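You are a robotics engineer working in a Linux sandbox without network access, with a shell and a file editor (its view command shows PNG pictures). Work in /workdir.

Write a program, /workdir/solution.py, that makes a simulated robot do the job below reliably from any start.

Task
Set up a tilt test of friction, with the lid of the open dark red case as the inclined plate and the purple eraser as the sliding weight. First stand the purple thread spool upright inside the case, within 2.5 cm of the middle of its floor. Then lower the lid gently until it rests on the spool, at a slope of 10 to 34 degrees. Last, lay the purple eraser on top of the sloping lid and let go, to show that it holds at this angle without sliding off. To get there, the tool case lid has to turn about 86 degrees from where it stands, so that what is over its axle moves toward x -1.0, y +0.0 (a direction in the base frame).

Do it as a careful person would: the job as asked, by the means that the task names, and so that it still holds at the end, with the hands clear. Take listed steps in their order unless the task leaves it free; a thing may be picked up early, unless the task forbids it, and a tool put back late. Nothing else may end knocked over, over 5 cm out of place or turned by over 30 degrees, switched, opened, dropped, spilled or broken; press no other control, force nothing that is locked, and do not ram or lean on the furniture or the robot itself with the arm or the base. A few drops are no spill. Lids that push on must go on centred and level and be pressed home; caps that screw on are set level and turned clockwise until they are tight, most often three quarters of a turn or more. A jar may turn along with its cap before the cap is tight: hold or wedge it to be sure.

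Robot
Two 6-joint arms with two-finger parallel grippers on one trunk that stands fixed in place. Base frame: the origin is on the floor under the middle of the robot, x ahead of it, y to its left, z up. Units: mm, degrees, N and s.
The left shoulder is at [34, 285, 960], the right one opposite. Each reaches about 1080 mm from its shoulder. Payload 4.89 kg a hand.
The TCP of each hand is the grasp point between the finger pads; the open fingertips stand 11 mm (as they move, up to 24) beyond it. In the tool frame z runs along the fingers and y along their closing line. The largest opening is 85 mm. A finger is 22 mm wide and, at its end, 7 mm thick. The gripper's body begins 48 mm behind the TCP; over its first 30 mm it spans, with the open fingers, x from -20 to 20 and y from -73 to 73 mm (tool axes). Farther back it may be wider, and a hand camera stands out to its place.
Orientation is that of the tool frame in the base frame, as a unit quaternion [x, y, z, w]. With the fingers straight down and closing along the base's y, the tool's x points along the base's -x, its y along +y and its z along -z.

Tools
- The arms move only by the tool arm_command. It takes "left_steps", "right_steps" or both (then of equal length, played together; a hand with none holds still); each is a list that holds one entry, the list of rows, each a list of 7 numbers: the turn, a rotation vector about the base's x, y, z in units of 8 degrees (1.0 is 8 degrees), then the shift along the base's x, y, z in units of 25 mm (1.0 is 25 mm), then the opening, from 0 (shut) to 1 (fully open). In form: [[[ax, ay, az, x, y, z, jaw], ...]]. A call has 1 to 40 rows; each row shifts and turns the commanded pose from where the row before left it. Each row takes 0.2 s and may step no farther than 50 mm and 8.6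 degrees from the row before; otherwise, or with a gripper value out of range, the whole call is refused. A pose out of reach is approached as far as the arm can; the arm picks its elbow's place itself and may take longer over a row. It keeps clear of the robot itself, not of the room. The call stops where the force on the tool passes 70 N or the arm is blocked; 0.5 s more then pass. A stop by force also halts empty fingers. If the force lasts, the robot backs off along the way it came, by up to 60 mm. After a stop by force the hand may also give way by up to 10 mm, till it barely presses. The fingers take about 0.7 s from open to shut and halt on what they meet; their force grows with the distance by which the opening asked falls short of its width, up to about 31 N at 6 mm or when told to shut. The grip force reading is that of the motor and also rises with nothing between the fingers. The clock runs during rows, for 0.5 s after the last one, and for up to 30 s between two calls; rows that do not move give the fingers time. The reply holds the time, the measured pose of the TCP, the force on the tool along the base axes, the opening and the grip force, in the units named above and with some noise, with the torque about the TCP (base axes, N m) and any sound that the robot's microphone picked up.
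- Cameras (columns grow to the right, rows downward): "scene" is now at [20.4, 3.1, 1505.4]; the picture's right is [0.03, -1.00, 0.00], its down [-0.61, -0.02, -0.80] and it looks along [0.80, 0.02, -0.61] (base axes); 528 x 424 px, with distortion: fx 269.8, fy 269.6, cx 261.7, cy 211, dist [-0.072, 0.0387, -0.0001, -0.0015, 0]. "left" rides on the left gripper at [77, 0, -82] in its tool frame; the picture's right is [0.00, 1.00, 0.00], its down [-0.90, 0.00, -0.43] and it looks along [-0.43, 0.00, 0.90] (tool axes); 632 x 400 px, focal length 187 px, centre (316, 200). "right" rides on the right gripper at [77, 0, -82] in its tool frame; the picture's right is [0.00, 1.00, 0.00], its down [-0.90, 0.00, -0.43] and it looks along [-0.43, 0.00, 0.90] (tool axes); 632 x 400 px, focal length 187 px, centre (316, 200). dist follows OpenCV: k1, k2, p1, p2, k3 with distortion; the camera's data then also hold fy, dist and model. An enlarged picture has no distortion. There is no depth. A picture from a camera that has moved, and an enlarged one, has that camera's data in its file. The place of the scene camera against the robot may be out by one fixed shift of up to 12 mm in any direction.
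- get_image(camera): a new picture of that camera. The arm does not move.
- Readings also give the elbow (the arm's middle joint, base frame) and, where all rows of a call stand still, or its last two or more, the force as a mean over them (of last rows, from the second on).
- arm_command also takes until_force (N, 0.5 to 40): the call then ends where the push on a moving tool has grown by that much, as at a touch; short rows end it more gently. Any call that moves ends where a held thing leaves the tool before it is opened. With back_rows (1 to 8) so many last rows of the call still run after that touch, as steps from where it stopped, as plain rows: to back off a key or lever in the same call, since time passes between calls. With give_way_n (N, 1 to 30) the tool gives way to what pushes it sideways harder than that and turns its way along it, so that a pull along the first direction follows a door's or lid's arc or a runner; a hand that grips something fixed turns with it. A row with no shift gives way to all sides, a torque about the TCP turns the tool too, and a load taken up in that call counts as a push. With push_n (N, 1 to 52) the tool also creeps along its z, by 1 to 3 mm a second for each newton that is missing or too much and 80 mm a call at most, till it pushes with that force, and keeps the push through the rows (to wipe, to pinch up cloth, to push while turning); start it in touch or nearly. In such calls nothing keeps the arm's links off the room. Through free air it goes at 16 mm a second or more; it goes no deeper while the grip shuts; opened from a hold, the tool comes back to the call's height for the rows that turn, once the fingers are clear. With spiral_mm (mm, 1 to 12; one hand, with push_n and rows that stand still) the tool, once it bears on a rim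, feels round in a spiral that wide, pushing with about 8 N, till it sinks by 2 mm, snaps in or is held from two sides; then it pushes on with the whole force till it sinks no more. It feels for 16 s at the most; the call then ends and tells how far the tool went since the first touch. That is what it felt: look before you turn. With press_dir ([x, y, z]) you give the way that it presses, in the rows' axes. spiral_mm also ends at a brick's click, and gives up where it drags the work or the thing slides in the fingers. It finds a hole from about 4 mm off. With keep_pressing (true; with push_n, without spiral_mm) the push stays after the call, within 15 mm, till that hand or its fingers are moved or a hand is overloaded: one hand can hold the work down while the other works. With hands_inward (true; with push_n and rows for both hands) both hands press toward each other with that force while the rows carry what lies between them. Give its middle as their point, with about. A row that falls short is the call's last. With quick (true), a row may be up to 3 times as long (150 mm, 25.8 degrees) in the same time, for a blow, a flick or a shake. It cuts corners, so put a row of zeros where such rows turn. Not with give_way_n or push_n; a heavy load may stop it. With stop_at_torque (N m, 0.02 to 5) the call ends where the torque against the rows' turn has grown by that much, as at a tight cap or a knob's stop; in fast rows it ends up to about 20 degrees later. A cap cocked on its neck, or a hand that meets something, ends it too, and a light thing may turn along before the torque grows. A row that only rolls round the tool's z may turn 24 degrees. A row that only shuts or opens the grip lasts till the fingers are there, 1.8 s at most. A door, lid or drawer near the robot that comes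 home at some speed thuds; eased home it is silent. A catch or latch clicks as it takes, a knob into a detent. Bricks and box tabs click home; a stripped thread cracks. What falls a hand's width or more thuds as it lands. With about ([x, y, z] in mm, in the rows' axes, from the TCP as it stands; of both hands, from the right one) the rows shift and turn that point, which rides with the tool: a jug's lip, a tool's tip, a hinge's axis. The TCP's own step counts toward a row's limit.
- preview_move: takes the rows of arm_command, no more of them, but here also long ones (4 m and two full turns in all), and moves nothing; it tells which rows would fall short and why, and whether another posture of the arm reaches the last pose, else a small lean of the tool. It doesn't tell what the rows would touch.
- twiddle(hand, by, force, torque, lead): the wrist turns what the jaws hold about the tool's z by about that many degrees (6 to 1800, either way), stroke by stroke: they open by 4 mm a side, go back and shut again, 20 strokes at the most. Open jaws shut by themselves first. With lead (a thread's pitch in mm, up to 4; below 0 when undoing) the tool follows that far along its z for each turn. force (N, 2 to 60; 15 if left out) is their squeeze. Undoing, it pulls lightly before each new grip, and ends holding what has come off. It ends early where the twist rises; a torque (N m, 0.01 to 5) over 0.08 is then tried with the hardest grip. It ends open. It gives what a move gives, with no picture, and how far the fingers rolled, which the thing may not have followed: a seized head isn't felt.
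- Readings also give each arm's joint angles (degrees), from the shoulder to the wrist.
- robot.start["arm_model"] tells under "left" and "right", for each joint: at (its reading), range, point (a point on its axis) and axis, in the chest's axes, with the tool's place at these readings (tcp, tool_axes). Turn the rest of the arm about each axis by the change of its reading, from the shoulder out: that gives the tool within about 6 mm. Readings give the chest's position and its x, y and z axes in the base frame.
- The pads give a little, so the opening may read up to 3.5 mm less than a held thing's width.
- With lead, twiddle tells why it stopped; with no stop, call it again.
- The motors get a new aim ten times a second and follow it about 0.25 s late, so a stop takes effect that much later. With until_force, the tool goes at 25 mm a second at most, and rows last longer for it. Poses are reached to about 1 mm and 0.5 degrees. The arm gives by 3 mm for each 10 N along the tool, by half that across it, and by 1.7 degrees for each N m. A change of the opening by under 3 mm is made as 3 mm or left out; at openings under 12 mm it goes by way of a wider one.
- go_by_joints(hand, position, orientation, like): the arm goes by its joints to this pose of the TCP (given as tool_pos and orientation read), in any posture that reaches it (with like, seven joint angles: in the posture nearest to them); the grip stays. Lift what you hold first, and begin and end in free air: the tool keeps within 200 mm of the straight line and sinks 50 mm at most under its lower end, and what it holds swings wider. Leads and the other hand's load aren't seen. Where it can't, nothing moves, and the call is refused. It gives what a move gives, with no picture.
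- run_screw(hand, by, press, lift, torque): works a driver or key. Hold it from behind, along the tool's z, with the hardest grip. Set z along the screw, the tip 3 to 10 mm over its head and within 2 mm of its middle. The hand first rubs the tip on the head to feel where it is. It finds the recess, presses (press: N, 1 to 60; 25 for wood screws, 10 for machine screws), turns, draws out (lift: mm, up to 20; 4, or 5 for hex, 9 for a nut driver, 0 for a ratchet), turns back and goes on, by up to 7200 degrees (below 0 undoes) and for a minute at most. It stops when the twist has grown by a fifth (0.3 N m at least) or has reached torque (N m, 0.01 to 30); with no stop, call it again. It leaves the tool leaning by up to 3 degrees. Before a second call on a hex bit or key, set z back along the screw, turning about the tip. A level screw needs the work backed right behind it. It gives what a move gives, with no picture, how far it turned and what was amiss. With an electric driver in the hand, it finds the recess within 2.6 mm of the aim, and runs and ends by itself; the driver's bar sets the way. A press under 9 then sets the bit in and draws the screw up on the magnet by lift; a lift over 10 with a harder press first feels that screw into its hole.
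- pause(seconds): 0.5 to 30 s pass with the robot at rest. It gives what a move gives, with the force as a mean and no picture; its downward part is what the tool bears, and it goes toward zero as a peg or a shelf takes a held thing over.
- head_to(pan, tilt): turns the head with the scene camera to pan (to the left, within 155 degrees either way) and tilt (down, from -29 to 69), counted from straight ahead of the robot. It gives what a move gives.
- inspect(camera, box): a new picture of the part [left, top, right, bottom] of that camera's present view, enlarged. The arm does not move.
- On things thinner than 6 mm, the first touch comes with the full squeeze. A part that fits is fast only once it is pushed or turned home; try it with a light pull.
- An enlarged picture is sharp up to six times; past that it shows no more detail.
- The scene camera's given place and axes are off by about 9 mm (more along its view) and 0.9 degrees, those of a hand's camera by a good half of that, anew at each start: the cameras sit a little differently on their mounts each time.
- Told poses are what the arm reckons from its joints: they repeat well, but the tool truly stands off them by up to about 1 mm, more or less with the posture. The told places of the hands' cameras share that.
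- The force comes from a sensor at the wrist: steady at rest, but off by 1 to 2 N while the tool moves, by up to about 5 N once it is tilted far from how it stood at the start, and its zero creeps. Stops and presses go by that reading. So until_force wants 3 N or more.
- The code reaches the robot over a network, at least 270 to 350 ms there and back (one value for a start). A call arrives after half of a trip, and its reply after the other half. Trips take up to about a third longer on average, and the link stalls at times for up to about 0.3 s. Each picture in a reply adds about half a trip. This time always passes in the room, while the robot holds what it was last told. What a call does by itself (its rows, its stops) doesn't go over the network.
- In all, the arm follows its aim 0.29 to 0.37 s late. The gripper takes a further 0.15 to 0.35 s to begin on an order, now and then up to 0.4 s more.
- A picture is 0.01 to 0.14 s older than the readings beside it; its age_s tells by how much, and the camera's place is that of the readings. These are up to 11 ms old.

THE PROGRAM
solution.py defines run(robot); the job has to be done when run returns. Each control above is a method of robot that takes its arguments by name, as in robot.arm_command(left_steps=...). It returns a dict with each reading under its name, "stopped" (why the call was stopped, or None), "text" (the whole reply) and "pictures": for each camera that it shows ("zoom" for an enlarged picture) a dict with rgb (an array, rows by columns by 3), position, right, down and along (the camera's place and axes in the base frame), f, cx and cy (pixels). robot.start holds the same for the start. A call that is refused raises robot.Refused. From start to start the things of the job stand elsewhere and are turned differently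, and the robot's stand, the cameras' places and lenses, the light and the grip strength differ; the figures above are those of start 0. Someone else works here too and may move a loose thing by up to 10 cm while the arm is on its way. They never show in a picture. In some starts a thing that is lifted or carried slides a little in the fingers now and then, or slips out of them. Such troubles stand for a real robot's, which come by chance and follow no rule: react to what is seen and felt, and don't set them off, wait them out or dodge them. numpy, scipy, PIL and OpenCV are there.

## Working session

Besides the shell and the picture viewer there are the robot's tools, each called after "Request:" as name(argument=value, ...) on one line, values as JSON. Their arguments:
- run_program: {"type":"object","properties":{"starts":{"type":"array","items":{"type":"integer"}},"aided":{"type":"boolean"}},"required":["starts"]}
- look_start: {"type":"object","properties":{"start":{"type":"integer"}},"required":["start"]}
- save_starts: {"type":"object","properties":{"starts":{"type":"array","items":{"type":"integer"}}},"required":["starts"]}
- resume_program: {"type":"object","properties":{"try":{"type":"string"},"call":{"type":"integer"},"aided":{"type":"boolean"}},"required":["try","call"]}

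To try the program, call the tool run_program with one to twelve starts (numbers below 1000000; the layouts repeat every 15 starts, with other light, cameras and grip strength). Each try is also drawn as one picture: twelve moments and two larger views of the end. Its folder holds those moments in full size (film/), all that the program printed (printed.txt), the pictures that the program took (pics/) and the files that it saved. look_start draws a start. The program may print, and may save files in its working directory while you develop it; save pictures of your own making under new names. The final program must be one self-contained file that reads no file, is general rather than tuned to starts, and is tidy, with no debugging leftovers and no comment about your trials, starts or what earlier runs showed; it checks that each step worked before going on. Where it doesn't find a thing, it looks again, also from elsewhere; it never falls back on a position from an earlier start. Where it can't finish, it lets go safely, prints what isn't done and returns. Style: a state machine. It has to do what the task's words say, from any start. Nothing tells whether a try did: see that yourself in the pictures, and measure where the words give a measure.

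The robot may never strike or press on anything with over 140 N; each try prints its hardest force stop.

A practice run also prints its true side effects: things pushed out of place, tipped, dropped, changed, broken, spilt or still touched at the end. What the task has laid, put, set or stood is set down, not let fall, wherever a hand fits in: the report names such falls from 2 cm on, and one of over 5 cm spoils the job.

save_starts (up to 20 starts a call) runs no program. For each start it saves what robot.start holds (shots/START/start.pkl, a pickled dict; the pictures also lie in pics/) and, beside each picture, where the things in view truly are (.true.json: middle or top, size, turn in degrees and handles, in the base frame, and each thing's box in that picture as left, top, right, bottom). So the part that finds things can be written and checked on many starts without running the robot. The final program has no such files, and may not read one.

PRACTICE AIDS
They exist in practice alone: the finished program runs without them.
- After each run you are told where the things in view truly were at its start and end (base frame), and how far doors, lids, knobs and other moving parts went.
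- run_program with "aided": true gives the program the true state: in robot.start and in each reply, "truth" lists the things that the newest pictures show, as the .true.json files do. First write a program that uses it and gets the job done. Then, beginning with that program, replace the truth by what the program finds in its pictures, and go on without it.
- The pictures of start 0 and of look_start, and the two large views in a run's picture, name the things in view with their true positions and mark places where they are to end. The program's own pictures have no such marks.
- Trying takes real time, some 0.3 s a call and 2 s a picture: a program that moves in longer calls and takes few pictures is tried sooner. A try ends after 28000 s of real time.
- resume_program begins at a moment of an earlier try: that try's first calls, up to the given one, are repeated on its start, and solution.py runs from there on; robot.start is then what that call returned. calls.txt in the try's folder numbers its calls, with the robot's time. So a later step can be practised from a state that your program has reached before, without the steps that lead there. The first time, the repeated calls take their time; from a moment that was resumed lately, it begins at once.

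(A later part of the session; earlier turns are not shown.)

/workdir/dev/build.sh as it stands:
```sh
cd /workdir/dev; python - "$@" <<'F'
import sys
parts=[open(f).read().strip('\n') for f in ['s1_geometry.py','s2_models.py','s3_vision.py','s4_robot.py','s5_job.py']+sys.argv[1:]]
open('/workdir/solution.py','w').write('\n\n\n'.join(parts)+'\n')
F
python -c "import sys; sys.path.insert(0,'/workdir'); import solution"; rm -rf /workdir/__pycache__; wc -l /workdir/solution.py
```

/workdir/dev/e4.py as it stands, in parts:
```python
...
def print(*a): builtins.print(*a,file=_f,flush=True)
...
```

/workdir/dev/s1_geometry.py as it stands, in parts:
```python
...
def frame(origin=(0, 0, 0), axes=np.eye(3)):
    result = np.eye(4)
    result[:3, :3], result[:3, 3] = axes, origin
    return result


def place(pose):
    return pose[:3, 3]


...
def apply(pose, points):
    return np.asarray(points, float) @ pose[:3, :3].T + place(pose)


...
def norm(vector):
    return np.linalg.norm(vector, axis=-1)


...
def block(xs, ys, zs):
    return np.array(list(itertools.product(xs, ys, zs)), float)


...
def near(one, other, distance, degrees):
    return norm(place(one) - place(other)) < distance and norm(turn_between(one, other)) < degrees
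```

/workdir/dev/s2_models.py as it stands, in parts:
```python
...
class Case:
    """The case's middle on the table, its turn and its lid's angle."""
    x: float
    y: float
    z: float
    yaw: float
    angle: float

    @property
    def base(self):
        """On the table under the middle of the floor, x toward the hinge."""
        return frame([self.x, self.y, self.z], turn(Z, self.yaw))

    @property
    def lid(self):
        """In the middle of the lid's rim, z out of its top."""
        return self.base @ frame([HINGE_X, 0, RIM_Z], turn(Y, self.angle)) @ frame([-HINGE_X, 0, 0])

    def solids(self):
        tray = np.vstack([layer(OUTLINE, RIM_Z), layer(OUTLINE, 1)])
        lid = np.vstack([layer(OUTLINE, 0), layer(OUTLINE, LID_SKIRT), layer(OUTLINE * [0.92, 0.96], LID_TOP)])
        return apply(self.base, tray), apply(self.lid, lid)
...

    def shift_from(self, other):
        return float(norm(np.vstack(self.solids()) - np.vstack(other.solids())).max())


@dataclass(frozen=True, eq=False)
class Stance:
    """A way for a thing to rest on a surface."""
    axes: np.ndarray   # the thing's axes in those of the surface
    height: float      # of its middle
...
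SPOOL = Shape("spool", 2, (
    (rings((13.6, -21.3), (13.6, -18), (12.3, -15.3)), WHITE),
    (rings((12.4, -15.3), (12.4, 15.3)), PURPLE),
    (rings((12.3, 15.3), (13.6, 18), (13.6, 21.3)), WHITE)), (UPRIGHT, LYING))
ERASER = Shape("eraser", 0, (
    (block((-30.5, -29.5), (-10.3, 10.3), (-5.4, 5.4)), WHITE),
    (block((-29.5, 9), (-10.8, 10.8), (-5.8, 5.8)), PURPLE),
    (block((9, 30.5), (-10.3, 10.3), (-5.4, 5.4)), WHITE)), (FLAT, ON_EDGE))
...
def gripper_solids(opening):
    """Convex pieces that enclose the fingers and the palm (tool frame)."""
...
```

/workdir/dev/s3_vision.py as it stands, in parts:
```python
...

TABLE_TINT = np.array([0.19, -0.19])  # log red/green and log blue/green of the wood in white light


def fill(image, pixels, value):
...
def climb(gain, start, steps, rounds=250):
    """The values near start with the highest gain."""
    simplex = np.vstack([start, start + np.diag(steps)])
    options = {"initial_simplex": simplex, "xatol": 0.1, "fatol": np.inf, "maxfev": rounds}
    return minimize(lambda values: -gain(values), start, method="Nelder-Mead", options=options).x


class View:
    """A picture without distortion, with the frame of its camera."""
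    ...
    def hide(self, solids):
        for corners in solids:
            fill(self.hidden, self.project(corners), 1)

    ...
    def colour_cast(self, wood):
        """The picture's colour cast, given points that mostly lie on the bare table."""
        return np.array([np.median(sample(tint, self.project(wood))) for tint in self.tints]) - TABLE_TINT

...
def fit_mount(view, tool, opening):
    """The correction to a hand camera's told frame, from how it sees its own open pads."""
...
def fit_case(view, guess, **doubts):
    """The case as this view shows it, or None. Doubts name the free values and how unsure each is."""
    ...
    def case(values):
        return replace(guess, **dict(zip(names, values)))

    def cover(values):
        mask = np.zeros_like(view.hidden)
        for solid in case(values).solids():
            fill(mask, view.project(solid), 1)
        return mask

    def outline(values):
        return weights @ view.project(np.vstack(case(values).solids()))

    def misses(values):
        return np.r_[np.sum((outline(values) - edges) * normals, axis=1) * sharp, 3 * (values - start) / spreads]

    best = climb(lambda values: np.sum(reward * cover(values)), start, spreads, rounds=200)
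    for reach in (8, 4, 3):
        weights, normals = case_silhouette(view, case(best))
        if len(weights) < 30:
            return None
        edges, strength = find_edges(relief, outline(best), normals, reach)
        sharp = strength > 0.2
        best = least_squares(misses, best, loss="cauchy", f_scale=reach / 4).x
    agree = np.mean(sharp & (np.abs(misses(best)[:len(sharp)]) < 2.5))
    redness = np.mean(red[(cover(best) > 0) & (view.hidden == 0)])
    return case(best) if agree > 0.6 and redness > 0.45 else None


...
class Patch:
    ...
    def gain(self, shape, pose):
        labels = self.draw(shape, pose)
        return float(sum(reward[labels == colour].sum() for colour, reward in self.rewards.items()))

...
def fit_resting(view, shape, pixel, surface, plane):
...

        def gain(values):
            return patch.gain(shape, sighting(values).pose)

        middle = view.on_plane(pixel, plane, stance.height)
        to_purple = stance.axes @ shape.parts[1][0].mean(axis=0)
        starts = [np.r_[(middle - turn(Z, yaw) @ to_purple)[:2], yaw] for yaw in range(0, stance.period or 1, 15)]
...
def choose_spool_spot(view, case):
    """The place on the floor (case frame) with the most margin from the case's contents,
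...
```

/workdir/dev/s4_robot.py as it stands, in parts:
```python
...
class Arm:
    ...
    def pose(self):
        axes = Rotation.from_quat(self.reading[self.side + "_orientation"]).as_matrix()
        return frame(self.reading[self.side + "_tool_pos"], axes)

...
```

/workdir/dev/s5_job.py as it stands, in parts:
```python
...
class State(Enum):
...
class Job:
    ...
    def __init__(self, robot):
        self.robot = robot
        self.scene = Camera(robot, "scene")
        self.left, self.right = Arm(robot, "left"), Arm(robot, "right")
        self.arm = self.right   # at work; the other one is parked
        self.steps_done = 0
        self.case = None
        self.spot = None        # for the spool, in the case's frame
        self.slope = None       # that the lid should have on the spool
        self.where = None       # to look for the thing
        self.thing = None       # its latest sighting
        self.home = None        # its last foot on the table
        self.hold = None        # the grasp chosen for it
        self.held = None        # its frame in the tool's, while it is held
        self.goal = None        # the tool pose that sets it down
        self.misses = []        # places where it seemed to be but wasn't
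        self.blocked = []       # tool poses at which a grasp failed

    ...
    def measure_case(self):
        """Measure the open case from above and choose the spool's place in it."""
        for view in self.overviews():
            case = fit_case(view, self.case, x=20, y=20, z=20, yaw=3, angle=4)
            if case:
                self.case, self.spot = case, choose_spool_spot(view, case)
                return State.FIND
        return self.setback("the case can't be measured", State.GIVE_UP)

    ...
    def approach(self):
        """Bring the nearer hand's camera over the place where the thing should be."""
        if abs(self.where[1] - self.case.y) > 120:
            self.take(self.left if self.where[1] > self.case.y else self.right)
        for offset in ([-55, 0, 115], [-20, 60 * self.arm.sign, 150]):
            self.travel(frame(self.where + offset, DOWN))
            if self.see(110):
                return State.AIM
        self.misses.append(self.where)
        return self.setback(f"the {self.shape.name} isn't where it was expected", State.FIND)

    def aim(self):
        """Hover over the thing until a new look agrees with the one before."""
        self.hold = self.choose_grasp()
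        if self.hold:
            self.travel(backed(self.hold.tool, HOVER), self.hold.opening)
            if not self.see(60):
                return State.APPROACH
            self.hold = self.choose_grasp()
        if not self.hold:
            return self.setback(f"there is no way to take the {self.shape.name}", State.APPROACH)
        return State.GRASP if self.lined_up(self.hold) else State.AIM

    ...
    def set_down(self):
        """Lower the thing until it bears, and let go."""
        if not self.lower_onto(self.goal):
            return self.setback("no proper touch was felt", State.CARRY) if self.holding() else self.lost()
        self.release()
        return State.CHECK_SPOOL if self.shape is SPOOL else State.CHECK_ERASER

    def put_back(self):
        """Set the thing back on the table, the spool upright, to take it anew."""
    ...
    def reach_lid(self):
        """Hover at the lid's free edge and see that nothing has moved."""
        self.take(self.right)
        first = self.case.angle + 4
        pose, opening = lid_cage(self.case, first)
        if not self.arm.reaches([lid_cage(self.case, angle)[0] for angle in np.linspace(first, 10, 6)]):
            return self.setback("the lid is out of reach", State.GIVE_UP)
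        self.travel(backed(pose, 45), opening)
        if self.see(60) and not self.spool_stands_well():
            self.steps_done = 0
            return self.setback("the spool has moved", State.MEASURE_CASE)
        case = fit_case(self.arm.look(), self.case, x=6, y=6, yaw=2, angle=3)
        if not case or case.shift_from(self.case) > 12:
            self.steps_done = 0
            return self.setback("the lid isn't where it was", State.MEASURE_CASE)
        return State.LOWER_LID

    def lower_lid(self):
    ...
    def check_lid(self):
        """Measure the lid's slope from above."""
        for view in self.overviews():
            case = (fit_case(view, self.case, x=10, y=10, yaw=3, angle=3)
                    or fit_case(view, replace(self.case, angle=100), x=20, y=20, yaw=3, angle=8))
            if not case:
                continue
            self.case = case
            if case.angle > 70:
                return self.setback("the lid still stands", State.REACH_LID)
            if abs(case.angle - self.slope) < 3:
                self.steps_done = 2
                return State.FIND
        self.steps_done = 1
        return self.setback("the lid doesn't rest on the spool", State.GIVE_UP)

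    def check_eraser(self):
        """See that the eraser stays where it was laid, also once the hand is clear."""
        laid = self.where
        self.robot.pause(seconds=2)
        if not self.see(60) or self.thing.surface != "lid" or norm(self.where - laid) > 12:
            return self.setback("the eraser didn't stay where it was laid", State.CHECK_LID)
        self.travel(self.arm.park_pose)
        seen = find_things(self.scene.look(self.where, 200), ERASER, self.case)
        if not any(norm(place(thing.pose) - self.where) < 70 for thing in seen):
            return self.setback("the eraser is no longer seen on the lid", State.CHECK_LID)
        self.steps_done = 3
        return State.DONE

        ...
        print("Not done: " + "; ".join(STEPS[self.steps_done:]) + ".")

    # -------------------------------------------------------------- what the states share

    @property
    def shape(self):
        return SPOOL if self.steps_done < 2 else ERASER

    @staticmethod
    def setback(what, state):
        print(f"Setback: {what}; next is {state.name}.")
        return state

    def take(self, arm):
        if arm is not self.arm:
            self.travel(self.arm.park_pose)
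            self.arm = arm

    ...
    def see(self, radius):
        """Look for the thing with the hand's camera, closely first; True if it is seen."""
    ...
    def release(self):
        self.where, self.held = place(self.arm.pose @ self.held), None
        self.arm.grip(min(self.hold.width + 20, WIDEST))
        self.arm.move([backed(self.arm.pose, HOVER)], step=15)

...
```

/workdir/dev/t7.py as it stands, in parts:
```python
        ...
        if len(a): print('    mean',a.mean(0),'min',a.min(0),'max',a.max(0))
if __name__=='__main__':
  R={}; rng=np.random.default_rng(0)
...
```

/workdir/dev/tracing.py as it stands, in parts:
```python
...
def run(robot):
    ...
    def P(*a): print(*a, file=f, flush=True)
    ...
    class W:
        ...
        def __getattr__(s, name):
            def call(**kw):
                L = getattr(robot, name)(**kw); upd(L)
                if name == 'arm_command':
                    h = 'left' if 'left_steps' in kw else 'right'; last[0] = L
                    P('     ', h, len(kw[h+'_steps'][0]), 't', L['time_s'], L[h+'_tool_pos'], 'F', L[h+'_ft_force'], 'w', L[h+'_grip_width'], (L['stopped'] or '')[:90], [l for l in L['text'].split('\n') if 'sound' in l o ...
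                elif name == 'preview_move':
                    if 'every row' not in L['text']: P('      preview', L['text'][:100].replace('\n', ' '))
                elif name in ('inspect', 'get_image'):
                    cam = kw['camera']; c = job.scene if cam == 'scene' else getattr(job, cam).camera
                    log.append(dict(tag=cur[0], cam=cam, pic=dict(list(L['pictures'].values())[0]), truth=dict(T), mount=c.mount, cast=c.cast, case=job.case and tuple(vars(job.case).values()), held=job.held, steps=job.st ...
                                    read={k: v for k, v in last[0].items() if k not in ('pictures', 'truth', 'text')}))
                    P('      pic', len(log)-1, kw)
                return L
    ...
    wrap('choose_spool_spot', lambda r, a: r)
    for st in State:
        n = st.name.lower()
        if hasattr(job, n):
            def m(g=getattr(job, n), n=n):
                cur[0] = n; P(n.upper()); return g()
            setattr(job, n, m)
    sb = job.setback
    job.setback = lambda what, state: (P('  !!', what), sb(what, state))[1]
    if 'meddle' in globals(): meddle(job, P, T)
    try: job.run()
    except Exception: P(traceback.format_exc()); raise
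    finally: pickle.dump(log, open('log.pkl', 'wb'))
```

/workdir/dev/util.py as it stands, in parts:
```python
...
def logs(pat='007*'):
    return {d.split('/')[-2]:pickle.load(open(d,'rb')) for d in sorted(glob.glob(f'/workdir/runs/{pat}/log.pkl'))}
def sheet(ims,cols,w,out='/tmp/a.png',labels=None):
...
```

Request:
run_program(starts=[0,11,14], aided=true)

```text
start 0: the program ran to its end; ended at 567 s after 438 calls; force stops 0; side effects: none; picture: runs/008_start0/film.png
truly, at the start (base frame, mm): thread spool middle [650.0, -307.0, 781.0], turned -127.0 degrees; tool case top [828.0, -51.0, 763.0], turned -90.0 degrees; tool case lid middle [954.0, -51.0, 864.0], turned to 108.0 degrees (shut 0.0, open 108.0); eraser middle [642.0, 216.0, 766.0], turned 123.0 degrees
truly, at the end (base frame, mm): thread spool middle [828.0, -32.0, 784.0], turned -132.0 degrees; tool case top [828.0, -51.0, 763.0], turned -90.0 degrees; tool case lid middle [954.0, -51.0, 864.0], turned to 108.0 degrees (shut 0.0, open 108.0); eraser middle [642.0, 216.0, 766.0], turned 123.0 degrees
truly, parts that move: tool case lid turns from 0 (shut) to 108 (open) degrees: 108 at the start, 108 to 108 on the way, 108 at the end; glue gun switch turns from -12 (shut) to 12 (open) degrees: -12 at the start, -12 to -12 on the way, -12 at the end; album cover turns from 0 (shut) to 255 (open) degrees: 24.8 at the start, 24.8 to 24.8 on the way, 24.8 at the end; striped album page turns from 0 (shut) to 255 (open) degrees: 9.2 at the start, 9.2 to 9.2 on the way, 9.2 at the end; flowered album page turns from 0 (shut) to 255 (open) degrees: 9.6 at the start, 9.6 to 9.6 on the way, 9.6 at the end; dotted album page turns from 0 (shut) to 255 (open) degrees: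 2.8 at the start, 2.8 to 2.8 on the way, 2.8 at the end; desk lamp head turns from 0 (shut) to 50 (open) degrees: 0 at the start, 0 to 0 on the way, 0 at the end
Setback: the lid isn't where it was; next is MEASURE_CASE.
Setback: the spool doesn't stand as it should; next is AIM.
Setback: the spool doesn't stand as it should; next is AIM.
Setback: the spool doesn't stand as it should; next is AIM.
Setback: the spool doesn't stand as it should; next is AIM.
Setback: the spool doesn't stand as it should; next is AIM.
Setback: the spool doesn't stand as it should; next is AIM.
Setback: the spool doesn't stand as it should; next is AIM.
Setback: the spool doesn't stand as it should; next is AIM.
Setback: the spool doesn't stand as it should; next is AIM.
Setback: the spool doesn't stand as it should; next is AIM.
Setback: the spool doesn't stand as it should; next is AIM.
Setback: the spool doesn't stand as it should; next is AIM.
Setback: the spool doesn't stand as it should; next is AIM.
Setback: the spool doesn't stand as it should; next is AIM.
Setback: the spool doesn't stand as it should; next is AIM.
Setback: the spool doesn't stand as it should; next is AIM.
Setback: the spool doesn't stand as it should; next is AIM.
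Setback: the spool doesn't stand as it should; next is AIM.
Setback: the spool doesn't stand as it should; next is AIM.
Setback: the spool doesn't stand as it should; next is AIM.
Setback: the spool doesn't stand as it should; next is AIM.
Setback: the spool doesn't stand as it should; next is AIM.
Setback: the spool doesn't stand as it should; next is AIM.
Setback: AIM has been tried too often; next is GIVE_UP.
Not done: stand the spool in the case; lower the lid onto the spool; lay the eraser on the lid.

start 11: the program ran to its end; ended at 557 s after 439 calls; force stops 0; side effects: none; picture: runs/008_start11/film.png
truly, at the start (base frame, mm): thread spool middle [567.0, -258.0, 781.0], turned 85.0 degrees; tool case top [728.0, 0.0, 763.0], turned -90.0 degrees; tool case lid middle [854.0, -1.0, 864.0], turned to 108.0 degrees (shut 0.0, open 108.0); eraser middle [630.0, 212.0, 766.0], turned -173.0 degrees; pen middle [685.0, -81.0, 768.0], turned -92.0 degrees; eraser middle [723.0, -106.0, 769.0], turned -85.0 degrees; pen middle [768.0, -81.0, 768.0], turned 88.0 degrees; tool case middle [730.0, 0.0, 773.0], turned -90.0 degrees
truly, at the end (base frame, mm): thread spool middle [727.0, 24.0, 784.0], turned 82.0 degrees; tool case top [728.0, 0.0, 763.0], turned -90.0 degrees; tool case lid middle [854.0, -1.0, 864.0], turned to 108.0 degrees (shut 0.0, open 108.0); eraser middle [630.0, 212.0, 766.0], turned -173.0 degrees; large tulle bow middle [894.0, -425.0, 956.0], its own corners [[885.0, -482.0, 947.0], [893.0, -412.0, 978.0], [890.0, -396.0, 924.0], [900.0, -372.0, 932.0]], 33% lying open; small tulle bow middle [883.0, -515.0, 969.0], its own corners [[877.0, -490.0, 995.0], [878.0, -511.0, 999.0], [874.0, -535.0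, 995.0], [879.0, -480.0, 987.0]], 23% lying open; album cover middle [879.0, -470.0, 860.0], turned to 24.8 degrees (shut 0.0, open 255.0); eraser middle [723.0, -106.0, 769.0], turned -85.0 degrees; pen middle [685.0, -81.0, 768.0], turned -92.0 degrees
truly, parts that move: tool case lid turns from 0 (shut) to 108 (open) degrees: 108 at the start, 108 to 108 on the way, 108 at the end; album cover turns from 0 (shut) to 255 (open) degrees: 24.8 at the start, 24.8 to 24.8 on the way, 24.8 at the end; glue gun switch turns from -12 (shut) to 12 (open) degrees: -12 at the start, -12 to -12 on the way, -12 at the end; glue gun trigger turns from 0 (shut) to 20 (open) degrees: -0 at the start, -0 to -0 on the way, -0 at the end; striped album page turns from 0 (shut) to 255 (open) degrees: 9.2 at the start, 9.2 to 9.2 on the way, 9.2 at the end; flowered album page turns from 0 (shut) to 255 (open) degrees: 9.6 at the start, 9.6 to 9.6 on the way, 9.6 at the end; large tulle bow knot turns from 0 (shut) to 188 (open) degrees: 0 at the start, 0 to 0 on the way, 0 at the end; dotted album page turns from 0 (shut) to 255 (open) degrees: 2.8 at the start, 2.8 to 2.8 on the way, 2.8 at the end
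Setback: the lid isn't where it was; next is MEASURE_CASE.
Setback: the spool doesn't stand as it should; next is AIM.
Setback: the spool doesn't stand as it should; next is AIM.
Setback: the spool doesn't stand as it should; next is AIM.
Setback: the spool doesn't stand as it should; next is AIM.
Setback: the spool doesn't stand as it should; next is AIM.
Setback: the spool doesn't stand as it should; next is AIM.
Setback: the spool doesn't stand as it should; next is AIM.
Setback: the spool doesn't stand as it should; next is AIM.
Setback: the spool doesn't stand as it should; next is AIM.
Setback: the spool doesn't stand as it should; next is AIM.
Setback: the spool doesn't stand as it should; next is AIM.
Setback: the spool doesn't stand as it should; next is AIM.
Setback: the spool doesn't stand as it should; next is AIM.
Setback: the spool doesn't stand as it should; next is AIM.
Setback: the spool doesn't stand as it should; next is AIM.
Setback: the spool doesn't stand as it should; next is AIM.
Setback: the spool doesn't stand as it should; next is AIM.
Setback: the spool doesn't stand as it should; next is AIM.
Setback: the spool doesn't stand as it should; next is AIM.
Setback: the spool doesn't stand as it should; next is AIM.
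Setback: the spool doesn't stand as it should; next is AIM.
Setback: the spool doesn't stand as it should; next is AIM.
Setback: the spool doesn't stand as it should; next is AIM.
Setback: AIM has been tried too often; next is GIVE_UP.
Not done: stand the spool in the case; lower the lid onto the spool; lay the eraser on the lid.

start 14: the program ran to its end; ended at 543 s after 429 calls; force stops 0; side effects: none; picture: runs/008_start14/film.png
truly, at the start (base frame, mm): thread spool middle [666.0, -354.0, 781.0], turned -159.0 degrees; tool case top [728.0, -1.0, 763.0], turned -90.0 degrees; tool case lid middle [854.0, -1.0, 864.0], turned to 108.0 degrees (shut 0.0, open 108.0); eraser middle [559.0, 247.0, 766.0], turned -121.0 degrees; window frame middle [804.0, 305.0, 761.0], turned -93.0 degrees; powdered tag middle [788.0, 465.0, 761.0], turned -4.0 degrees; bone folder middle [758.0, 76.0, 766.0], turned -92.0 degrees; paper rose middle [879.0, 433.0, 768.0], turned 110.0 degrees; window backing middle [912.0, 305.0, 761.0], turned -88.0 degrees; glue gun switch middle [805.0, 630.0, 857.0], turned to -12.0 degrees (shut -12.0, open 12.0); paper rose middle [900.0, 418.0, 768.0], turned -90.0 degrees; paper rose middle [887.0, 458.0, 768.0], turned 60.0 degrees; rose dish middle [900.0, 440.0, 773.0], turned -90.0 degrees
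truly, at the end (base frame, mm): thread spool middle [726.0, 20.0, 784.0], turned -161.0 degrees; tool case top [728.0, -1.0, 763.0], turned -90.0 degrees; tool case lid middle [854.0, -1.0, 864.0], turned to 108.0 degrees (shut 0.0, open 108.0); eraser middle [559.0, 247.0, 766.0], turned -121.0 degrees; window frame middle [804.0, 305.0, 761.0], turned -93.0 degrees; powdered tag middle [788.0, 465.0, 761.0], turned -4.0 degrees; glue gun switch middle [805.0, 630.0, 857.0], turned to -12.0 degrees (shut -12.0, open 12.0); paper rose middle [879.0, 433.0, 768.0], turned 110.0 degrees; paper rose middle [900.0, 418.0, 768.0], turned -90.0 degrees; paper rose middle [887.0, 458.0, 768.0], turned 60.0 degrees; rose dish middle [900.0, 440.0, 773.0], turned -90.0 degrees; window backing middle [912.0, 305.0, 761.0], turned -88.0 degrees; bone folder middle [758.0, 76.0, 766.0], turned -92.0 degrees; paper rose middle [921.0, 433.0, 768.0], turned -40.0 degrees
truly, parts that move: tool case lid turns from 0 (shut) to 108 (open) degrees: 108 at the start, 108 to 108 on the way, 108 at the end; glue gun switch turns from -12 (shut) to 12 (open) degrees: -12 at the start, -12 to -12 on the way, -12 at the end; album cover turns from 0 (shut) to 255 (open) degrees: 24.8 at the start, 24.8 to 24.8 on the way, 24.8 at the end; striped album page turns from 0 (shut) to 255 (open) degrees: 9.2 at the start, 9.2 to 9.2 on the way, 9.2 at the end; flowered album page turns from 0 (shut) to 255 (open) degrees: 9.6 at the start, 9.6 to 9.6 on the way, 9.6 at the end; dotted album page turns from 0 (shut) to 255 (open) degrees: 2.8 at the start, 2.8 to 2.8 on the way, 2.8 at the end; desk lamp head turns from 0 (shut) to 50 (open) degrees: 0 at the start, 0 to 0 on the way, 0 at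 the end
Setback: the lid isn't where it was; next is MEASURE_CASE.
Setback: the spool doesn't stand as it should; next is AIM.
Setback: the spool doesn't stand as it should; next is AIM.
Setback: the spool doesn't stand as it should; next is AIM.
Setback: the spool doesn't stand as it should; next is AIM.
Setback: the spool doesn't stand as it should; next is AIM.
Setback: the spool doesn't stand as it should; next is AIM.
Setback: the spool doesn't stand as it should; next is AIM.
Setback: the spool doesn't stand as it should; next is AIM.
Setback: the spool doesn't stand as it should; next is AIM.
Setback: the spool doesn't stand as it should; next is AIM.
Setback: the spool doesn't stand as it should; next is AIM.
Setback: the spool doesn't stand as it should; next is AIM.
Setback: the spool doesn't stand as it should; next is AIM.
Setback: the spool doesn't stand as it should; next is AIM.
Setback: the spool doesn't stand as it should; next is AIM.
Setback: the spool doesn't stand as it should; next is AIM.
Setback: the spool doesn't stand as it should; next is AIM.
Setback: the spool doesn't stand as it should; next is AIM.
Setback: the spool doesn't stand as it should; next is AIM.
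Setback: the spool doesn't stand as it should; next is AIM.
Setback: the spool doesn't stand as it should; next is AIM.
Setback: the spool doesn't stand as it should; next is AIM.
Setback: AIM has been tried too often; next is GIVE_UP.
Not done: stand the spool in the case; lower the lid onto the spool; lay the eraser on the lid.
```

```bash
cd /workdir/runs && head -72 008_start0/out.txt | cut -c1-190; for s in 11 14; do head -75 008_start$s/out.txt | grep "fit_case\|spot"; done; cd ../dev; python - <<'E'
from util import *
ims=[];lab=[]
for n,L in logs('008*').items():
    for t,k in (('measure_case',0),('reach_lid',0),('reach_lid',-1)):
        e=[e for e in L if e['tag']==t][k]; ims.append(e['pic']['rgb']); lab.append(n+t)
sheet(ims,3,500,labels=lab)
E
```

```text
SURVEY
      left 4 t 1.7 [526.2, 340.7, 1177.5] F [-0.2, 0.3, 0.1] w 85.2  
      right 3 t 3.2 [503.1, -340.1, 1161.8] F [-0.1, 0.1, 0.2] w 85.2  
      pic 0 {'camera': 'scene'}
      pic 1 {'camera': 'scene', 'box': [207, 154, 364, 280]}
    fit_case (array([819.1, -68.5, 790.1,   0.3, 103.2]), ([828.0, -51.0, 763.0], -90.0, None, None), 108.0)
CALIBRATE
      left 13 t 7.9 [603.2, 261.0, 920.6] F [-0.8, 0.2, 0.0] w 85.2  
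      pic 2 {'camera': 'left', 'box': [203, 186, 431, 330]}
    fit_mount [0.9 1.3 3.3]
      left 13 t 12.2 [526.2, 340.0, 1177.3] F [-0.5, 1.0, 0.3] w 85.2  
      right 12 t 15.6 [603.4, -398.5, 919.6] F [-0.1, 0.5, -0.1] w 85.2  
      pic 3 {'camera': 'right', 'box': [201, 185, 430, 330]}
    fit_mount [-1.2 -2.3 -0.1]
MEASURE_CASE
      right 15 t 20.2 [729.0, -68.1, 979.2] F [-0.6, -0.1, 0.0] w 85.2  
      pic 4 {'camera': 'right', 'box': [0, 0, 632, 400]}
    fit_case (array([828.8, -51.3, 757.8,  -0. , 103. ]), ([828.0, -51.0, 763.0], -90.0, None, None), 108.0)
    choose_spool_spot [ 10. -13.]
FIND
      right 17 t 25.2 [503.5, -339.7, 1161.3] F [0.5, 0.1, 0.1] w 85.2  
      pic 5 {'camera': 'scene', 'box': [286, 180, 450, 311]}
    find_things ([(array([ 668.1, -338.1,  779.3]), 'table', 0, 0, 0.9)], ([650.0, -307.0, 781.0], -127.0, 0, None))
APPROACH
      right 13 t 29.6 [613.8, -337.4, 894.0] F [-0.4, -0.6, -0.1] w 85.2  
      pic 6 {'camera': 'right', 'box': [176, 139, 454, 315]}
    find_things ([(array([ 650.7, -306.9,  779.3]), 'table', 0, 0, 0.89)], ([650.0, -307.0, 781.0], -127.0, 0, None))
AIM
      right 6 t 33.0 [650.2, -307.3, 853.9] F [0.0, -0.3, 0.1] w 48.0  
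      pic 7 {'camera': 'right', 'box': [214, 138, 417, 267]}
    find_things ([(array([ 650.6, -307.1,  779.3]), 'table', 0, 0, 0.9)], ([650.0, -307.0, 781.0], -127.0, 0, None))
GRASP
      right 13 t 37.6 [650.7, -307.7, 793.9] F [-0.2, -0.2, 0.0] w 48.0  
      pic 8 {'camera': 'right', 'box': [205, 173, 427, 314]}
    find_things ([(array([ 652.1, -306.9,  779.3]), 'table', 0, 0, 0.94)], ([650.0, -307.0, 781.0], -127.0, 0, None))
      right 2 t 40.2 [650.6, -307.7, 793.9] F [0.0, 0.0, 0.2] w 27.1  
CARRY
      right 24 t 46.5 [837.5, -63.5, 828.8] F [0.2, -0.3, -0.4] w 27.1  
      pic 9 {'camera': 'right', 'box': [205, 175, 426, 315]}
    fit_held (array([-1.3,  0.1, 14.6]), np.float64(0.9), array([838.9, -63.4, 814.2]), ([837.0, -64.0, 816.0], -127.0, 0, None))
      pic 10 {'camera': 'right', 'box': [0, 0, 632, 400]}
    fit_case (array([828.9, -50.2, 757.8,  -0.7, 103. ]), ([828.0, -51.0, 763.0], -90.0, None, None), 108.0)
SET_DOWN
      right 5 t 50.0 [837.7, -63.2, 805.7] F [0.4, -0.1, 0.0] w 27.1  
      right 14 t 52.6 [837.8, -63.4, 797.2] F [-0.1, 0.1, 0.5] w 27.1 stopped in row 9 (right hand): the force on the tool changed by as much as was asked; the  
      pic 11 {'camera': 'right', 'box': [205, 175, 426, 315]}
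    fit_held (array([-1. ,  0.2, 14.9]), np.float64(0.5), array([839. , -63.2, 782.3]), ([837.0, -64.0, 785.0], -128.0, 0, None))
      right 2 t 55.0 [837.8, -63.4, 797.2] F [-0.2, -0.1, -0.5] w 47.5  
      right 4 t 56.8 [836.9, -63.4, 856.9] F [0.4, 0.4, -0.8] w 47.5  
CHECK_SPOOL
      pic 12 {'camera': 'right', 'box': [214, 139, 417, 267]}
    find_things ([(array([837.6, -63.8, 782.3]), 'floor', 0, -1, 0.89)], ([837.0, -64.0, 784.0], -128.0, 0, None))
REACH_LID
      right 18 t 62.3 [937.6, -142.6, 969.3] F [-0.3, -0.2, 0.3] w 47.5  
      pic 13 {'camera': 'right', 'box': [365, 189, 501, 275]}
    find_things ([(array([836.9, -63.2, 782.3]), 'floor', 0, -1, 0.83)], ([837.0, -64.0, 784.0], -128.0, 0, None))
      pic 14 {'camera': 'right', 'box': [0, 0, 632, 400]}
    fit_case (array([828.7, -54. , 757.8,   0. , 108.1]), ([828.0, -51.0, 763.0], -90.0, None, None), 108.0)
  !! the lid isn't where it was
MEASURE_CASE
      right 17 t 67.9 [738.6, -49.0, 948.9] F [0.4, -0.3, -0.4] w 85.2  
      pic 15 {'camera': 'right', 'box': [0, 0, 632, 400]}
    fit_case (array([828.9, -51.4, 758. ,  -0.1, 102.9]), ([828.0, -51.0, 763.0], -90.0, None, None), 108.0)
    choose_spool_spot [ 1. 19.]
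FIND
      right 18 t 73.0 [502.9, -339.8, 1161.5] F [0.5, 0.0, 0.1] w 85.2  
      pic 16 {'camera': 'scene', 'box': [286, 180, 450, 311]}
    find_things ([(array([865.5, -84.9, 782.5]), 'floor', 0, 0, 0.89)], ([837.0, -64.0, 784.0], -128.0, 0, None))
APPROACH
      right 19 t 78.8 [810.1, -85.3, 897.8] F [-1.0, 0.1, 0.1] w 85.2  
      pic 17 {'camera': 'right', 'box': [177, 140, 454, 315]}
    find_things ([(array([837.7, -63.6, 782.5]), 'floor', 0, 0, 0.89)], ([837.0, -64.0, 784.0], -128.0, 0, None))
    fit_case (array([720.8,   0.7, 748.7,  -0. , 105.1]), ([728.0, 0.0, 763.0], -90.0, None, None), 108.0)
    fit_case (array([730.2,  -1.6, 756.4,  -0.1, 105. ]), ([728.0, 0.0, 763.0], -90.0, None, None), 108.0)
    choose_spool_spot [ 10. -13.]
    fit_case (array([728.6,   0.9, 756.4,  -0.7, 105. ]), ([728.0, 0.0, 763.0], -90.0, None, None), 108.0)
    fit_case (array([727.9,  -4. , 756.4,   0.3, 108.4]), ([728.0, 0.0, 763.0], -90.0, None, None), 108.0)
    fit_case (array([730.6,  -1.5, 755.8,  -0.2, 104.8]), ([728.0, 0.0, 763.0], -90.0, None, None), 108.0)
    choose_spool_spot [ 1. 22.]
    fit_case (array([723. ,  13.4, 765.1,   0.5, 104.3]), ([728.0, -1.0, 763.0], -90.0, None, None), 108.0)
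    fit_case (array([729.4,  -1.1, 757. ,  -0.2, 104.1]), ([728.0, -1.0, 763.0], -90.0, None, None), 108.0)
    choose_spool_spot [ 10. -13.]
    fit_case (array([728.6,   1.4, 757. ,  -0.7, 104.1]), ([728.0, -1.0, 763.0], -90.0, None, None), 108.0)
    fit_case (array([727.6,  -2.6, 757. ,  -0.1, 108.6]), ([728.0, -1.0, 763.0], -90.0, None, None), 108.0)
    fit_case (array([729.6,  -1. , 757.4,  -0.2, 104. ]), ([728.0, -1.0, 763.0], -90.0, None, None), 108.0)
    choose_spool_spot [ 1. 20.]
```

View /tmp/a.png

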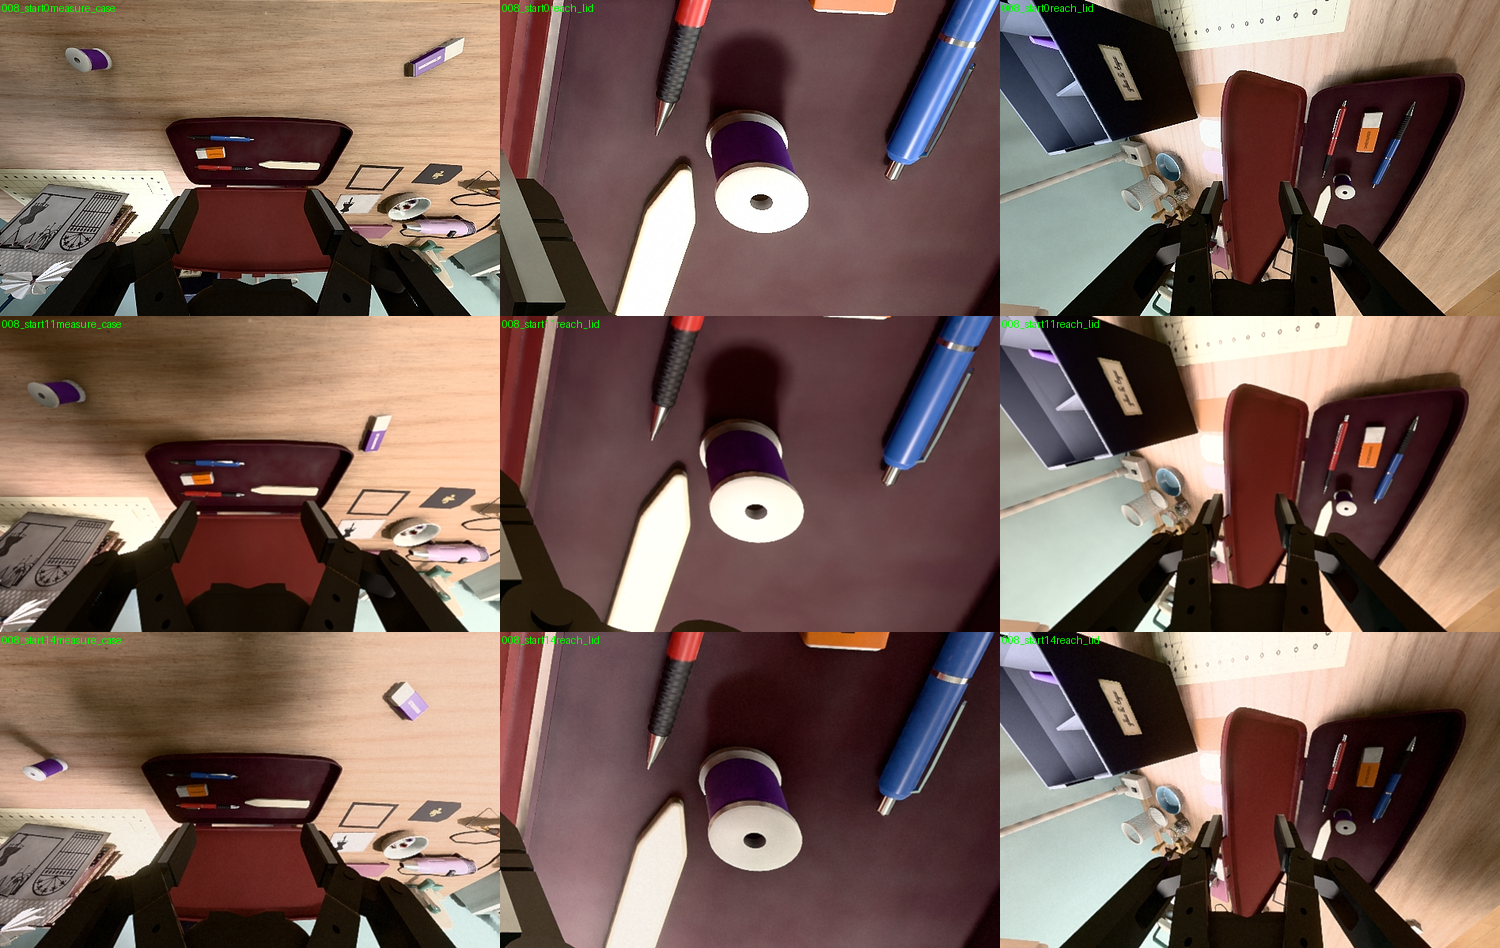

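```bash
cd /workdir/dev && cat > t12.py <<'E'
from util import *
import sys,time
np.set_printoptions(precision=1,suppress=True,linewidth=200)
src=''.join(open(f+'.py').read()+'\n' for f in ('s1_geometry','s2_models','s3_vision'))
exec(src)
def toolof(e):
    h=e['cam']; return frame(e['read'][h+'_tool_pos'],Rotation.from_quat(e['read'][h+'_orientation']).as_matrix())
def truecase(e):
    c=e['truth']['tool case']['top']; return Case(c[0],c[1],760,0,e['truth']['tool case lid']['now'])
def viewof(e,hide=True):
    v=View(e['pic'],e['mount'],e['cast'])
    if e['cam']!='scene' and hide: v.hide([apply(toolof(e),s) for s in gripper_solids(e['read'][e['cam']+'_grip_width'])])
    return v
def old():
    LL=logs('007*')
    for n,L in LL.items():
        C={}
        for e in L:
            if e['tag']=='calib':
                v=View(e['pic']); T=toolof(e); C[e['cam']]=fit_mount(v,T,85.2),v.colour_cast(block(range(0,90,10),range(-80,81,10),[0])+[*place(T)[:2],760])
        C['scene']=np.eye(4),View(L[1]['pic']).colour_cast(apply(truecase(L[1]).base,block(range(-200,-120,10),range(-200,200,20),[0])))
        for e in L: e['mount'],e['cast']=C[e['cam']]
    return LL
def report(R):
    for k,a in R.items():
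        bad=[x for x in a if isinstance(x,str)]; a=np.array([x for x in a if not isinstance(x,str)])
        print(k,len(a),bad,*(('mean',a.mean(0),'min',a.min(0),'max',a.max(0)) if len(a) else ()))
if __name__=='__main__':
  LL=old(); LL.update({n:L[:16] for n,L in logs('008*').items()})
  for off in (0,0.6,1.2):
    exec(src.replace("        sharp = strength > 0.2\n","        sharp = strength > 0.2; edges = edges + %f*normals\n"%off))
    R={}; rng=np.random.default_rng(0); print('off',off)
    for n,L in LL.items():
      cnt=Counter()
      for e in L:
        tag=e['tag']; cnt[tag]+=1; key=tag+str(cnt[tag]); T=truecase(e)
        D={'case1':dict(x=20,y=20,z=20,yaw=3,angle=4),'measure_case1':dict(x=20,y=20,z=20,yaw=3,angle=4),'case_held1':dict(x=8,y=8,yaw=2),'lid_pre1':dict(x=6,y=6,yaw=2,angle=3),'case_shut1':dict(x=10,y=10,yaw=3,angle=3),'case_shut_held1':dict(x=8,y=8,yaw=2,angle=2)}.get(key)
        if not D: continue
        g=replace(T,**{k:getattr(T,k)+rng.normal()*s*.7 for k,s in D.items()})
        c=fit_case(viewof(e),g,**D)
        R.setdefault(key,[]).append(n if c is None else [c.x-T.x,c.y-T.y,c.z-T.z,c.yaw,c.angle-T.angle])
    report(R)
E
python t12.py
```

```text
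off 0
case1 10 [] mean [ 1.1 -0.4 -1.8 -0.   0.6] min [-0.2 -1.7 -4.  -0.2 -3.3] max [ 3.   1.1 -0.5  0.1  5.2]
case_held1 10 [] mean [ 0. -1.  0. -0.  0.] min [-0.7 -1.7  0.  -0.2  0. ] max [ 0.8 -0.2  0.   0.3  0. ]
lid_pre1 10 [] mean [ 2.7 -0.9  0.  -0.4 -1. ] min [ 0.1 -3.2  0.  -0.9 -1.5] max [4.7 0.6 0.  0.4 0.3]
case_shut1 10 [] mean [ 1.   0.2  0.  -0.  -0.4] min [-1.1 -1.6  0.  -0.2 -1. ] max [2.5 1.6 0.  0.4 0.1]
case_shut_held1 10 [] mean [ 1.1  0.6  0.   0.1 -0.4] min [-0.5 -1.1  0.  -0.2 -1.1] max [2.8 1.8 0.  0.6 1.5]
measure_case1 3 [] mean [ 1.5 -0.7 -3.  -0.1  1.7] min [ 0.9 -1.6 -3.7 -0.2 -0.7] max [ 2.3 -0.2 -2.3 -0.   3.8]
off 0.6
case1 10 [] mean [ 0.  -0.4 -0.5 -0.   0.3] min [-1.2 -1.7 -2.7 -0.3 -3.7] max [1.8 1.1 0.6 0.1 5. ]
case_held1 10 [] mean [-0.3 -0.7  0.  -0.   0. ] min [-1.1 -1.6  0.  -0.2  0. ] max [0.4 0.5 0.  0.2 0. ]
lid_pre1 10 [] mean [ 2.  -1.9  0.  -0.2 -0.7] min [-1.1 -3.8  0.  -0.9 -1.1] max [4.  0.  0.  0.4 0.5]
case_shut1 10 [] mean [0.2 0.2 0.  0.  0.3] min [-1.9 -1.5  0.  -0.2 -0.3] max [1.7 1.6 0.  0.5 0.7]
case_shut_held1 10 [] mean [ 0.6  0.6  0.   0.1 -0.1] min [-1.3 -1.1  0.  -0.3 -0.8] max [2.5 1.7 0.  0.5 1.5]
measure_case1 3 [] mean [-0.3 -0.7 -0.8 -0.2  1.7] min [-1.  -1.6 -1.9 -0.3 -0.7] max [ 0.5 -0.   0.6 -0.   3.7]
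off 1.2
case1 10 [] mean [  -1.    -0.4    1.1   -0.1 -111.9] min [   -2.3    -1.9    -0.8    -0.2 -1120.9] max [0.6 1.1 2.5 0.1 4.8]
case_held1 10 [] mean [-0.7 -0.8  0.   0.   0. ] min [-1.3 -2.2  0.  -0.2  0. ] max [0.1 0.5 0.  0.3 0. ]
lid_pre1 10 [] mean [ 1.7 -2.7  0.  -0.1 -0.4] min [-1.8 -4.6  0.  -0.8 -1. ] max [ 3.9 -0.7  0.   0.4  0.9]
case_shut1 10 [] mean [-0.3  0.2  0.   0.   1. ] min [-2.5 -1.5  0.  -0.1  0.4] max [1.4 1.6 0.  0.5 1.3]
case_shut_held1 10 [] mean [0.2 0.7 0.  0.1 0.2] min [-2.3 -1.1  0.  -0.4 -0.4] max [2.3 2.6 0.  0.4 1.5]
measure_case1 3 [] mean [-1.9 -0.7  1.5 -0.2  1.8] min [-2.7 -1.7  0.3 -0.2 -0.7] max [-1.2  0.1  3.1 -0.   3.8]
```

```bash
cd /workdir/dev && python - <<'E'
s=open('s3_vision.py').read()
s=s.replace("        sharp = strength > 0.2\n","        edges, sharp = edges + BLOOM * normals, strength > 0.2\n")
s=s.replace("of the wood in white light\n","of the wood in white light\nBLOOM = 0.7                           # pixels by which blur shrinks a dark thing on a light ground\n")
s=s.replace("    best = climb(lambda values: np.sum(reward * cover(values)), start, spreads, rounds=200)\n","    best = climb(gain, start, spreads, rounds=200)\n")
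s=s.replace("    def outline(values):\n","    def gain(values):\n        return np.sum(reward * cover(values)) - 10 * np.sum(((values - start) / spreads) ** 2)\n\n    def outline(values):\n")
open('s3_vision.py','w').write(s)
s=open('s5_job.py').read()
s=s.replace('''            case = fit_case(view, self.case, x=20, y=20, z=20, yaw=3, angle=4)
            if case:
                self.case, self.spot = case, choose_spool_spot(view, case)
                return State.FIND
''','''            case = fit_case(view, self.case, x=20, y=20, z=20, yaw=3)
            if case:
                self.case = case
                if self.spot is None:
                    self.spot = choose_spool_spot(view, case)
                return State.FIND
''')
s=s.replace('''        self.misses = []        # places''','''        self.placed = False     # whether it was last set down at its place, rather than lost
        self.misses = []        # places''')
s=s.replace('''            if self.see(110):
                return State.AIM
''','''            if self.see(110):
                return self.check if self.placed else State.AIM
''')
s=s.replace('''        self.release()
        return State.CHECK_SPOOL if self.shape is SPOOL else State.CHECK_ERASER
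''','''        self.release()
        self.placed = True
        return self.check
''')
s=s.replace('''        """Hover over the thing until a new look agrees with the one before."""
''','''        """Hover over the thing until a new look agrees with the one before."""
        self.placed = False
''')
s=s.replace('''    @staticmethod
    def setback''','''    @property
    def check(self):
        return State.CHECK_SPOOL if self.shape is SPOOL else State.CHECK_ERASER

    @staticmethod
    def setback''')
s=s.replace('''        if not case or case.shift_from(self.case) > 12:
            self.steps_done = 0
            return self.setback("the lid isn't where it was", State.MEASURE_CASE)
        return State.LOWER_LID
''','''        if not case or not near(case.base, self.case.base, 9, 3):
            self.steps_done = 0
            return self.setback("the case isn't where it was", State.MEASURE_CASE)
        self.case = replace(self.case, angle=case.angle)
        return State.LOWER_LID if abs(case.angle + 4 - first) < 2 else State.REACH_LID
''')
s=s.replace('''                self.steps_done = 2
                return State.FIND
''','''                self.placed = self.placed and self.shape is ERASER
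                self.steps_done = 2
                return State.FIND
''')
s=s.replace('''        if not self.see(60) or self.thing.surface != "lid" or norm(self.where - laid) > 12:
''','''        if not self.see(60) or self.thing.surface != "lid" or norm(self.where - laid) > 12:
            self.placed = False
''')
open('s5_job.py','w').write(s)
s=open('s2_models.py').read()
a=s.index("\n    def shift_from"); b=s.index("\n\n@dataclass(frozen=True, eq=False)\nclass Stance")
s=s[:a]+s[b:]
open('s2_models.py','w').write(s)
s=open('tracing.py').read()
s=s.replace("(P('  !!', what), sb(what, state))[1]","(P('  !!', what), state)[1]")
open('tracing.py','w').write(s)
E
bash build.sh tracing.py
```

```text
1192 /workdir/solution.py
```

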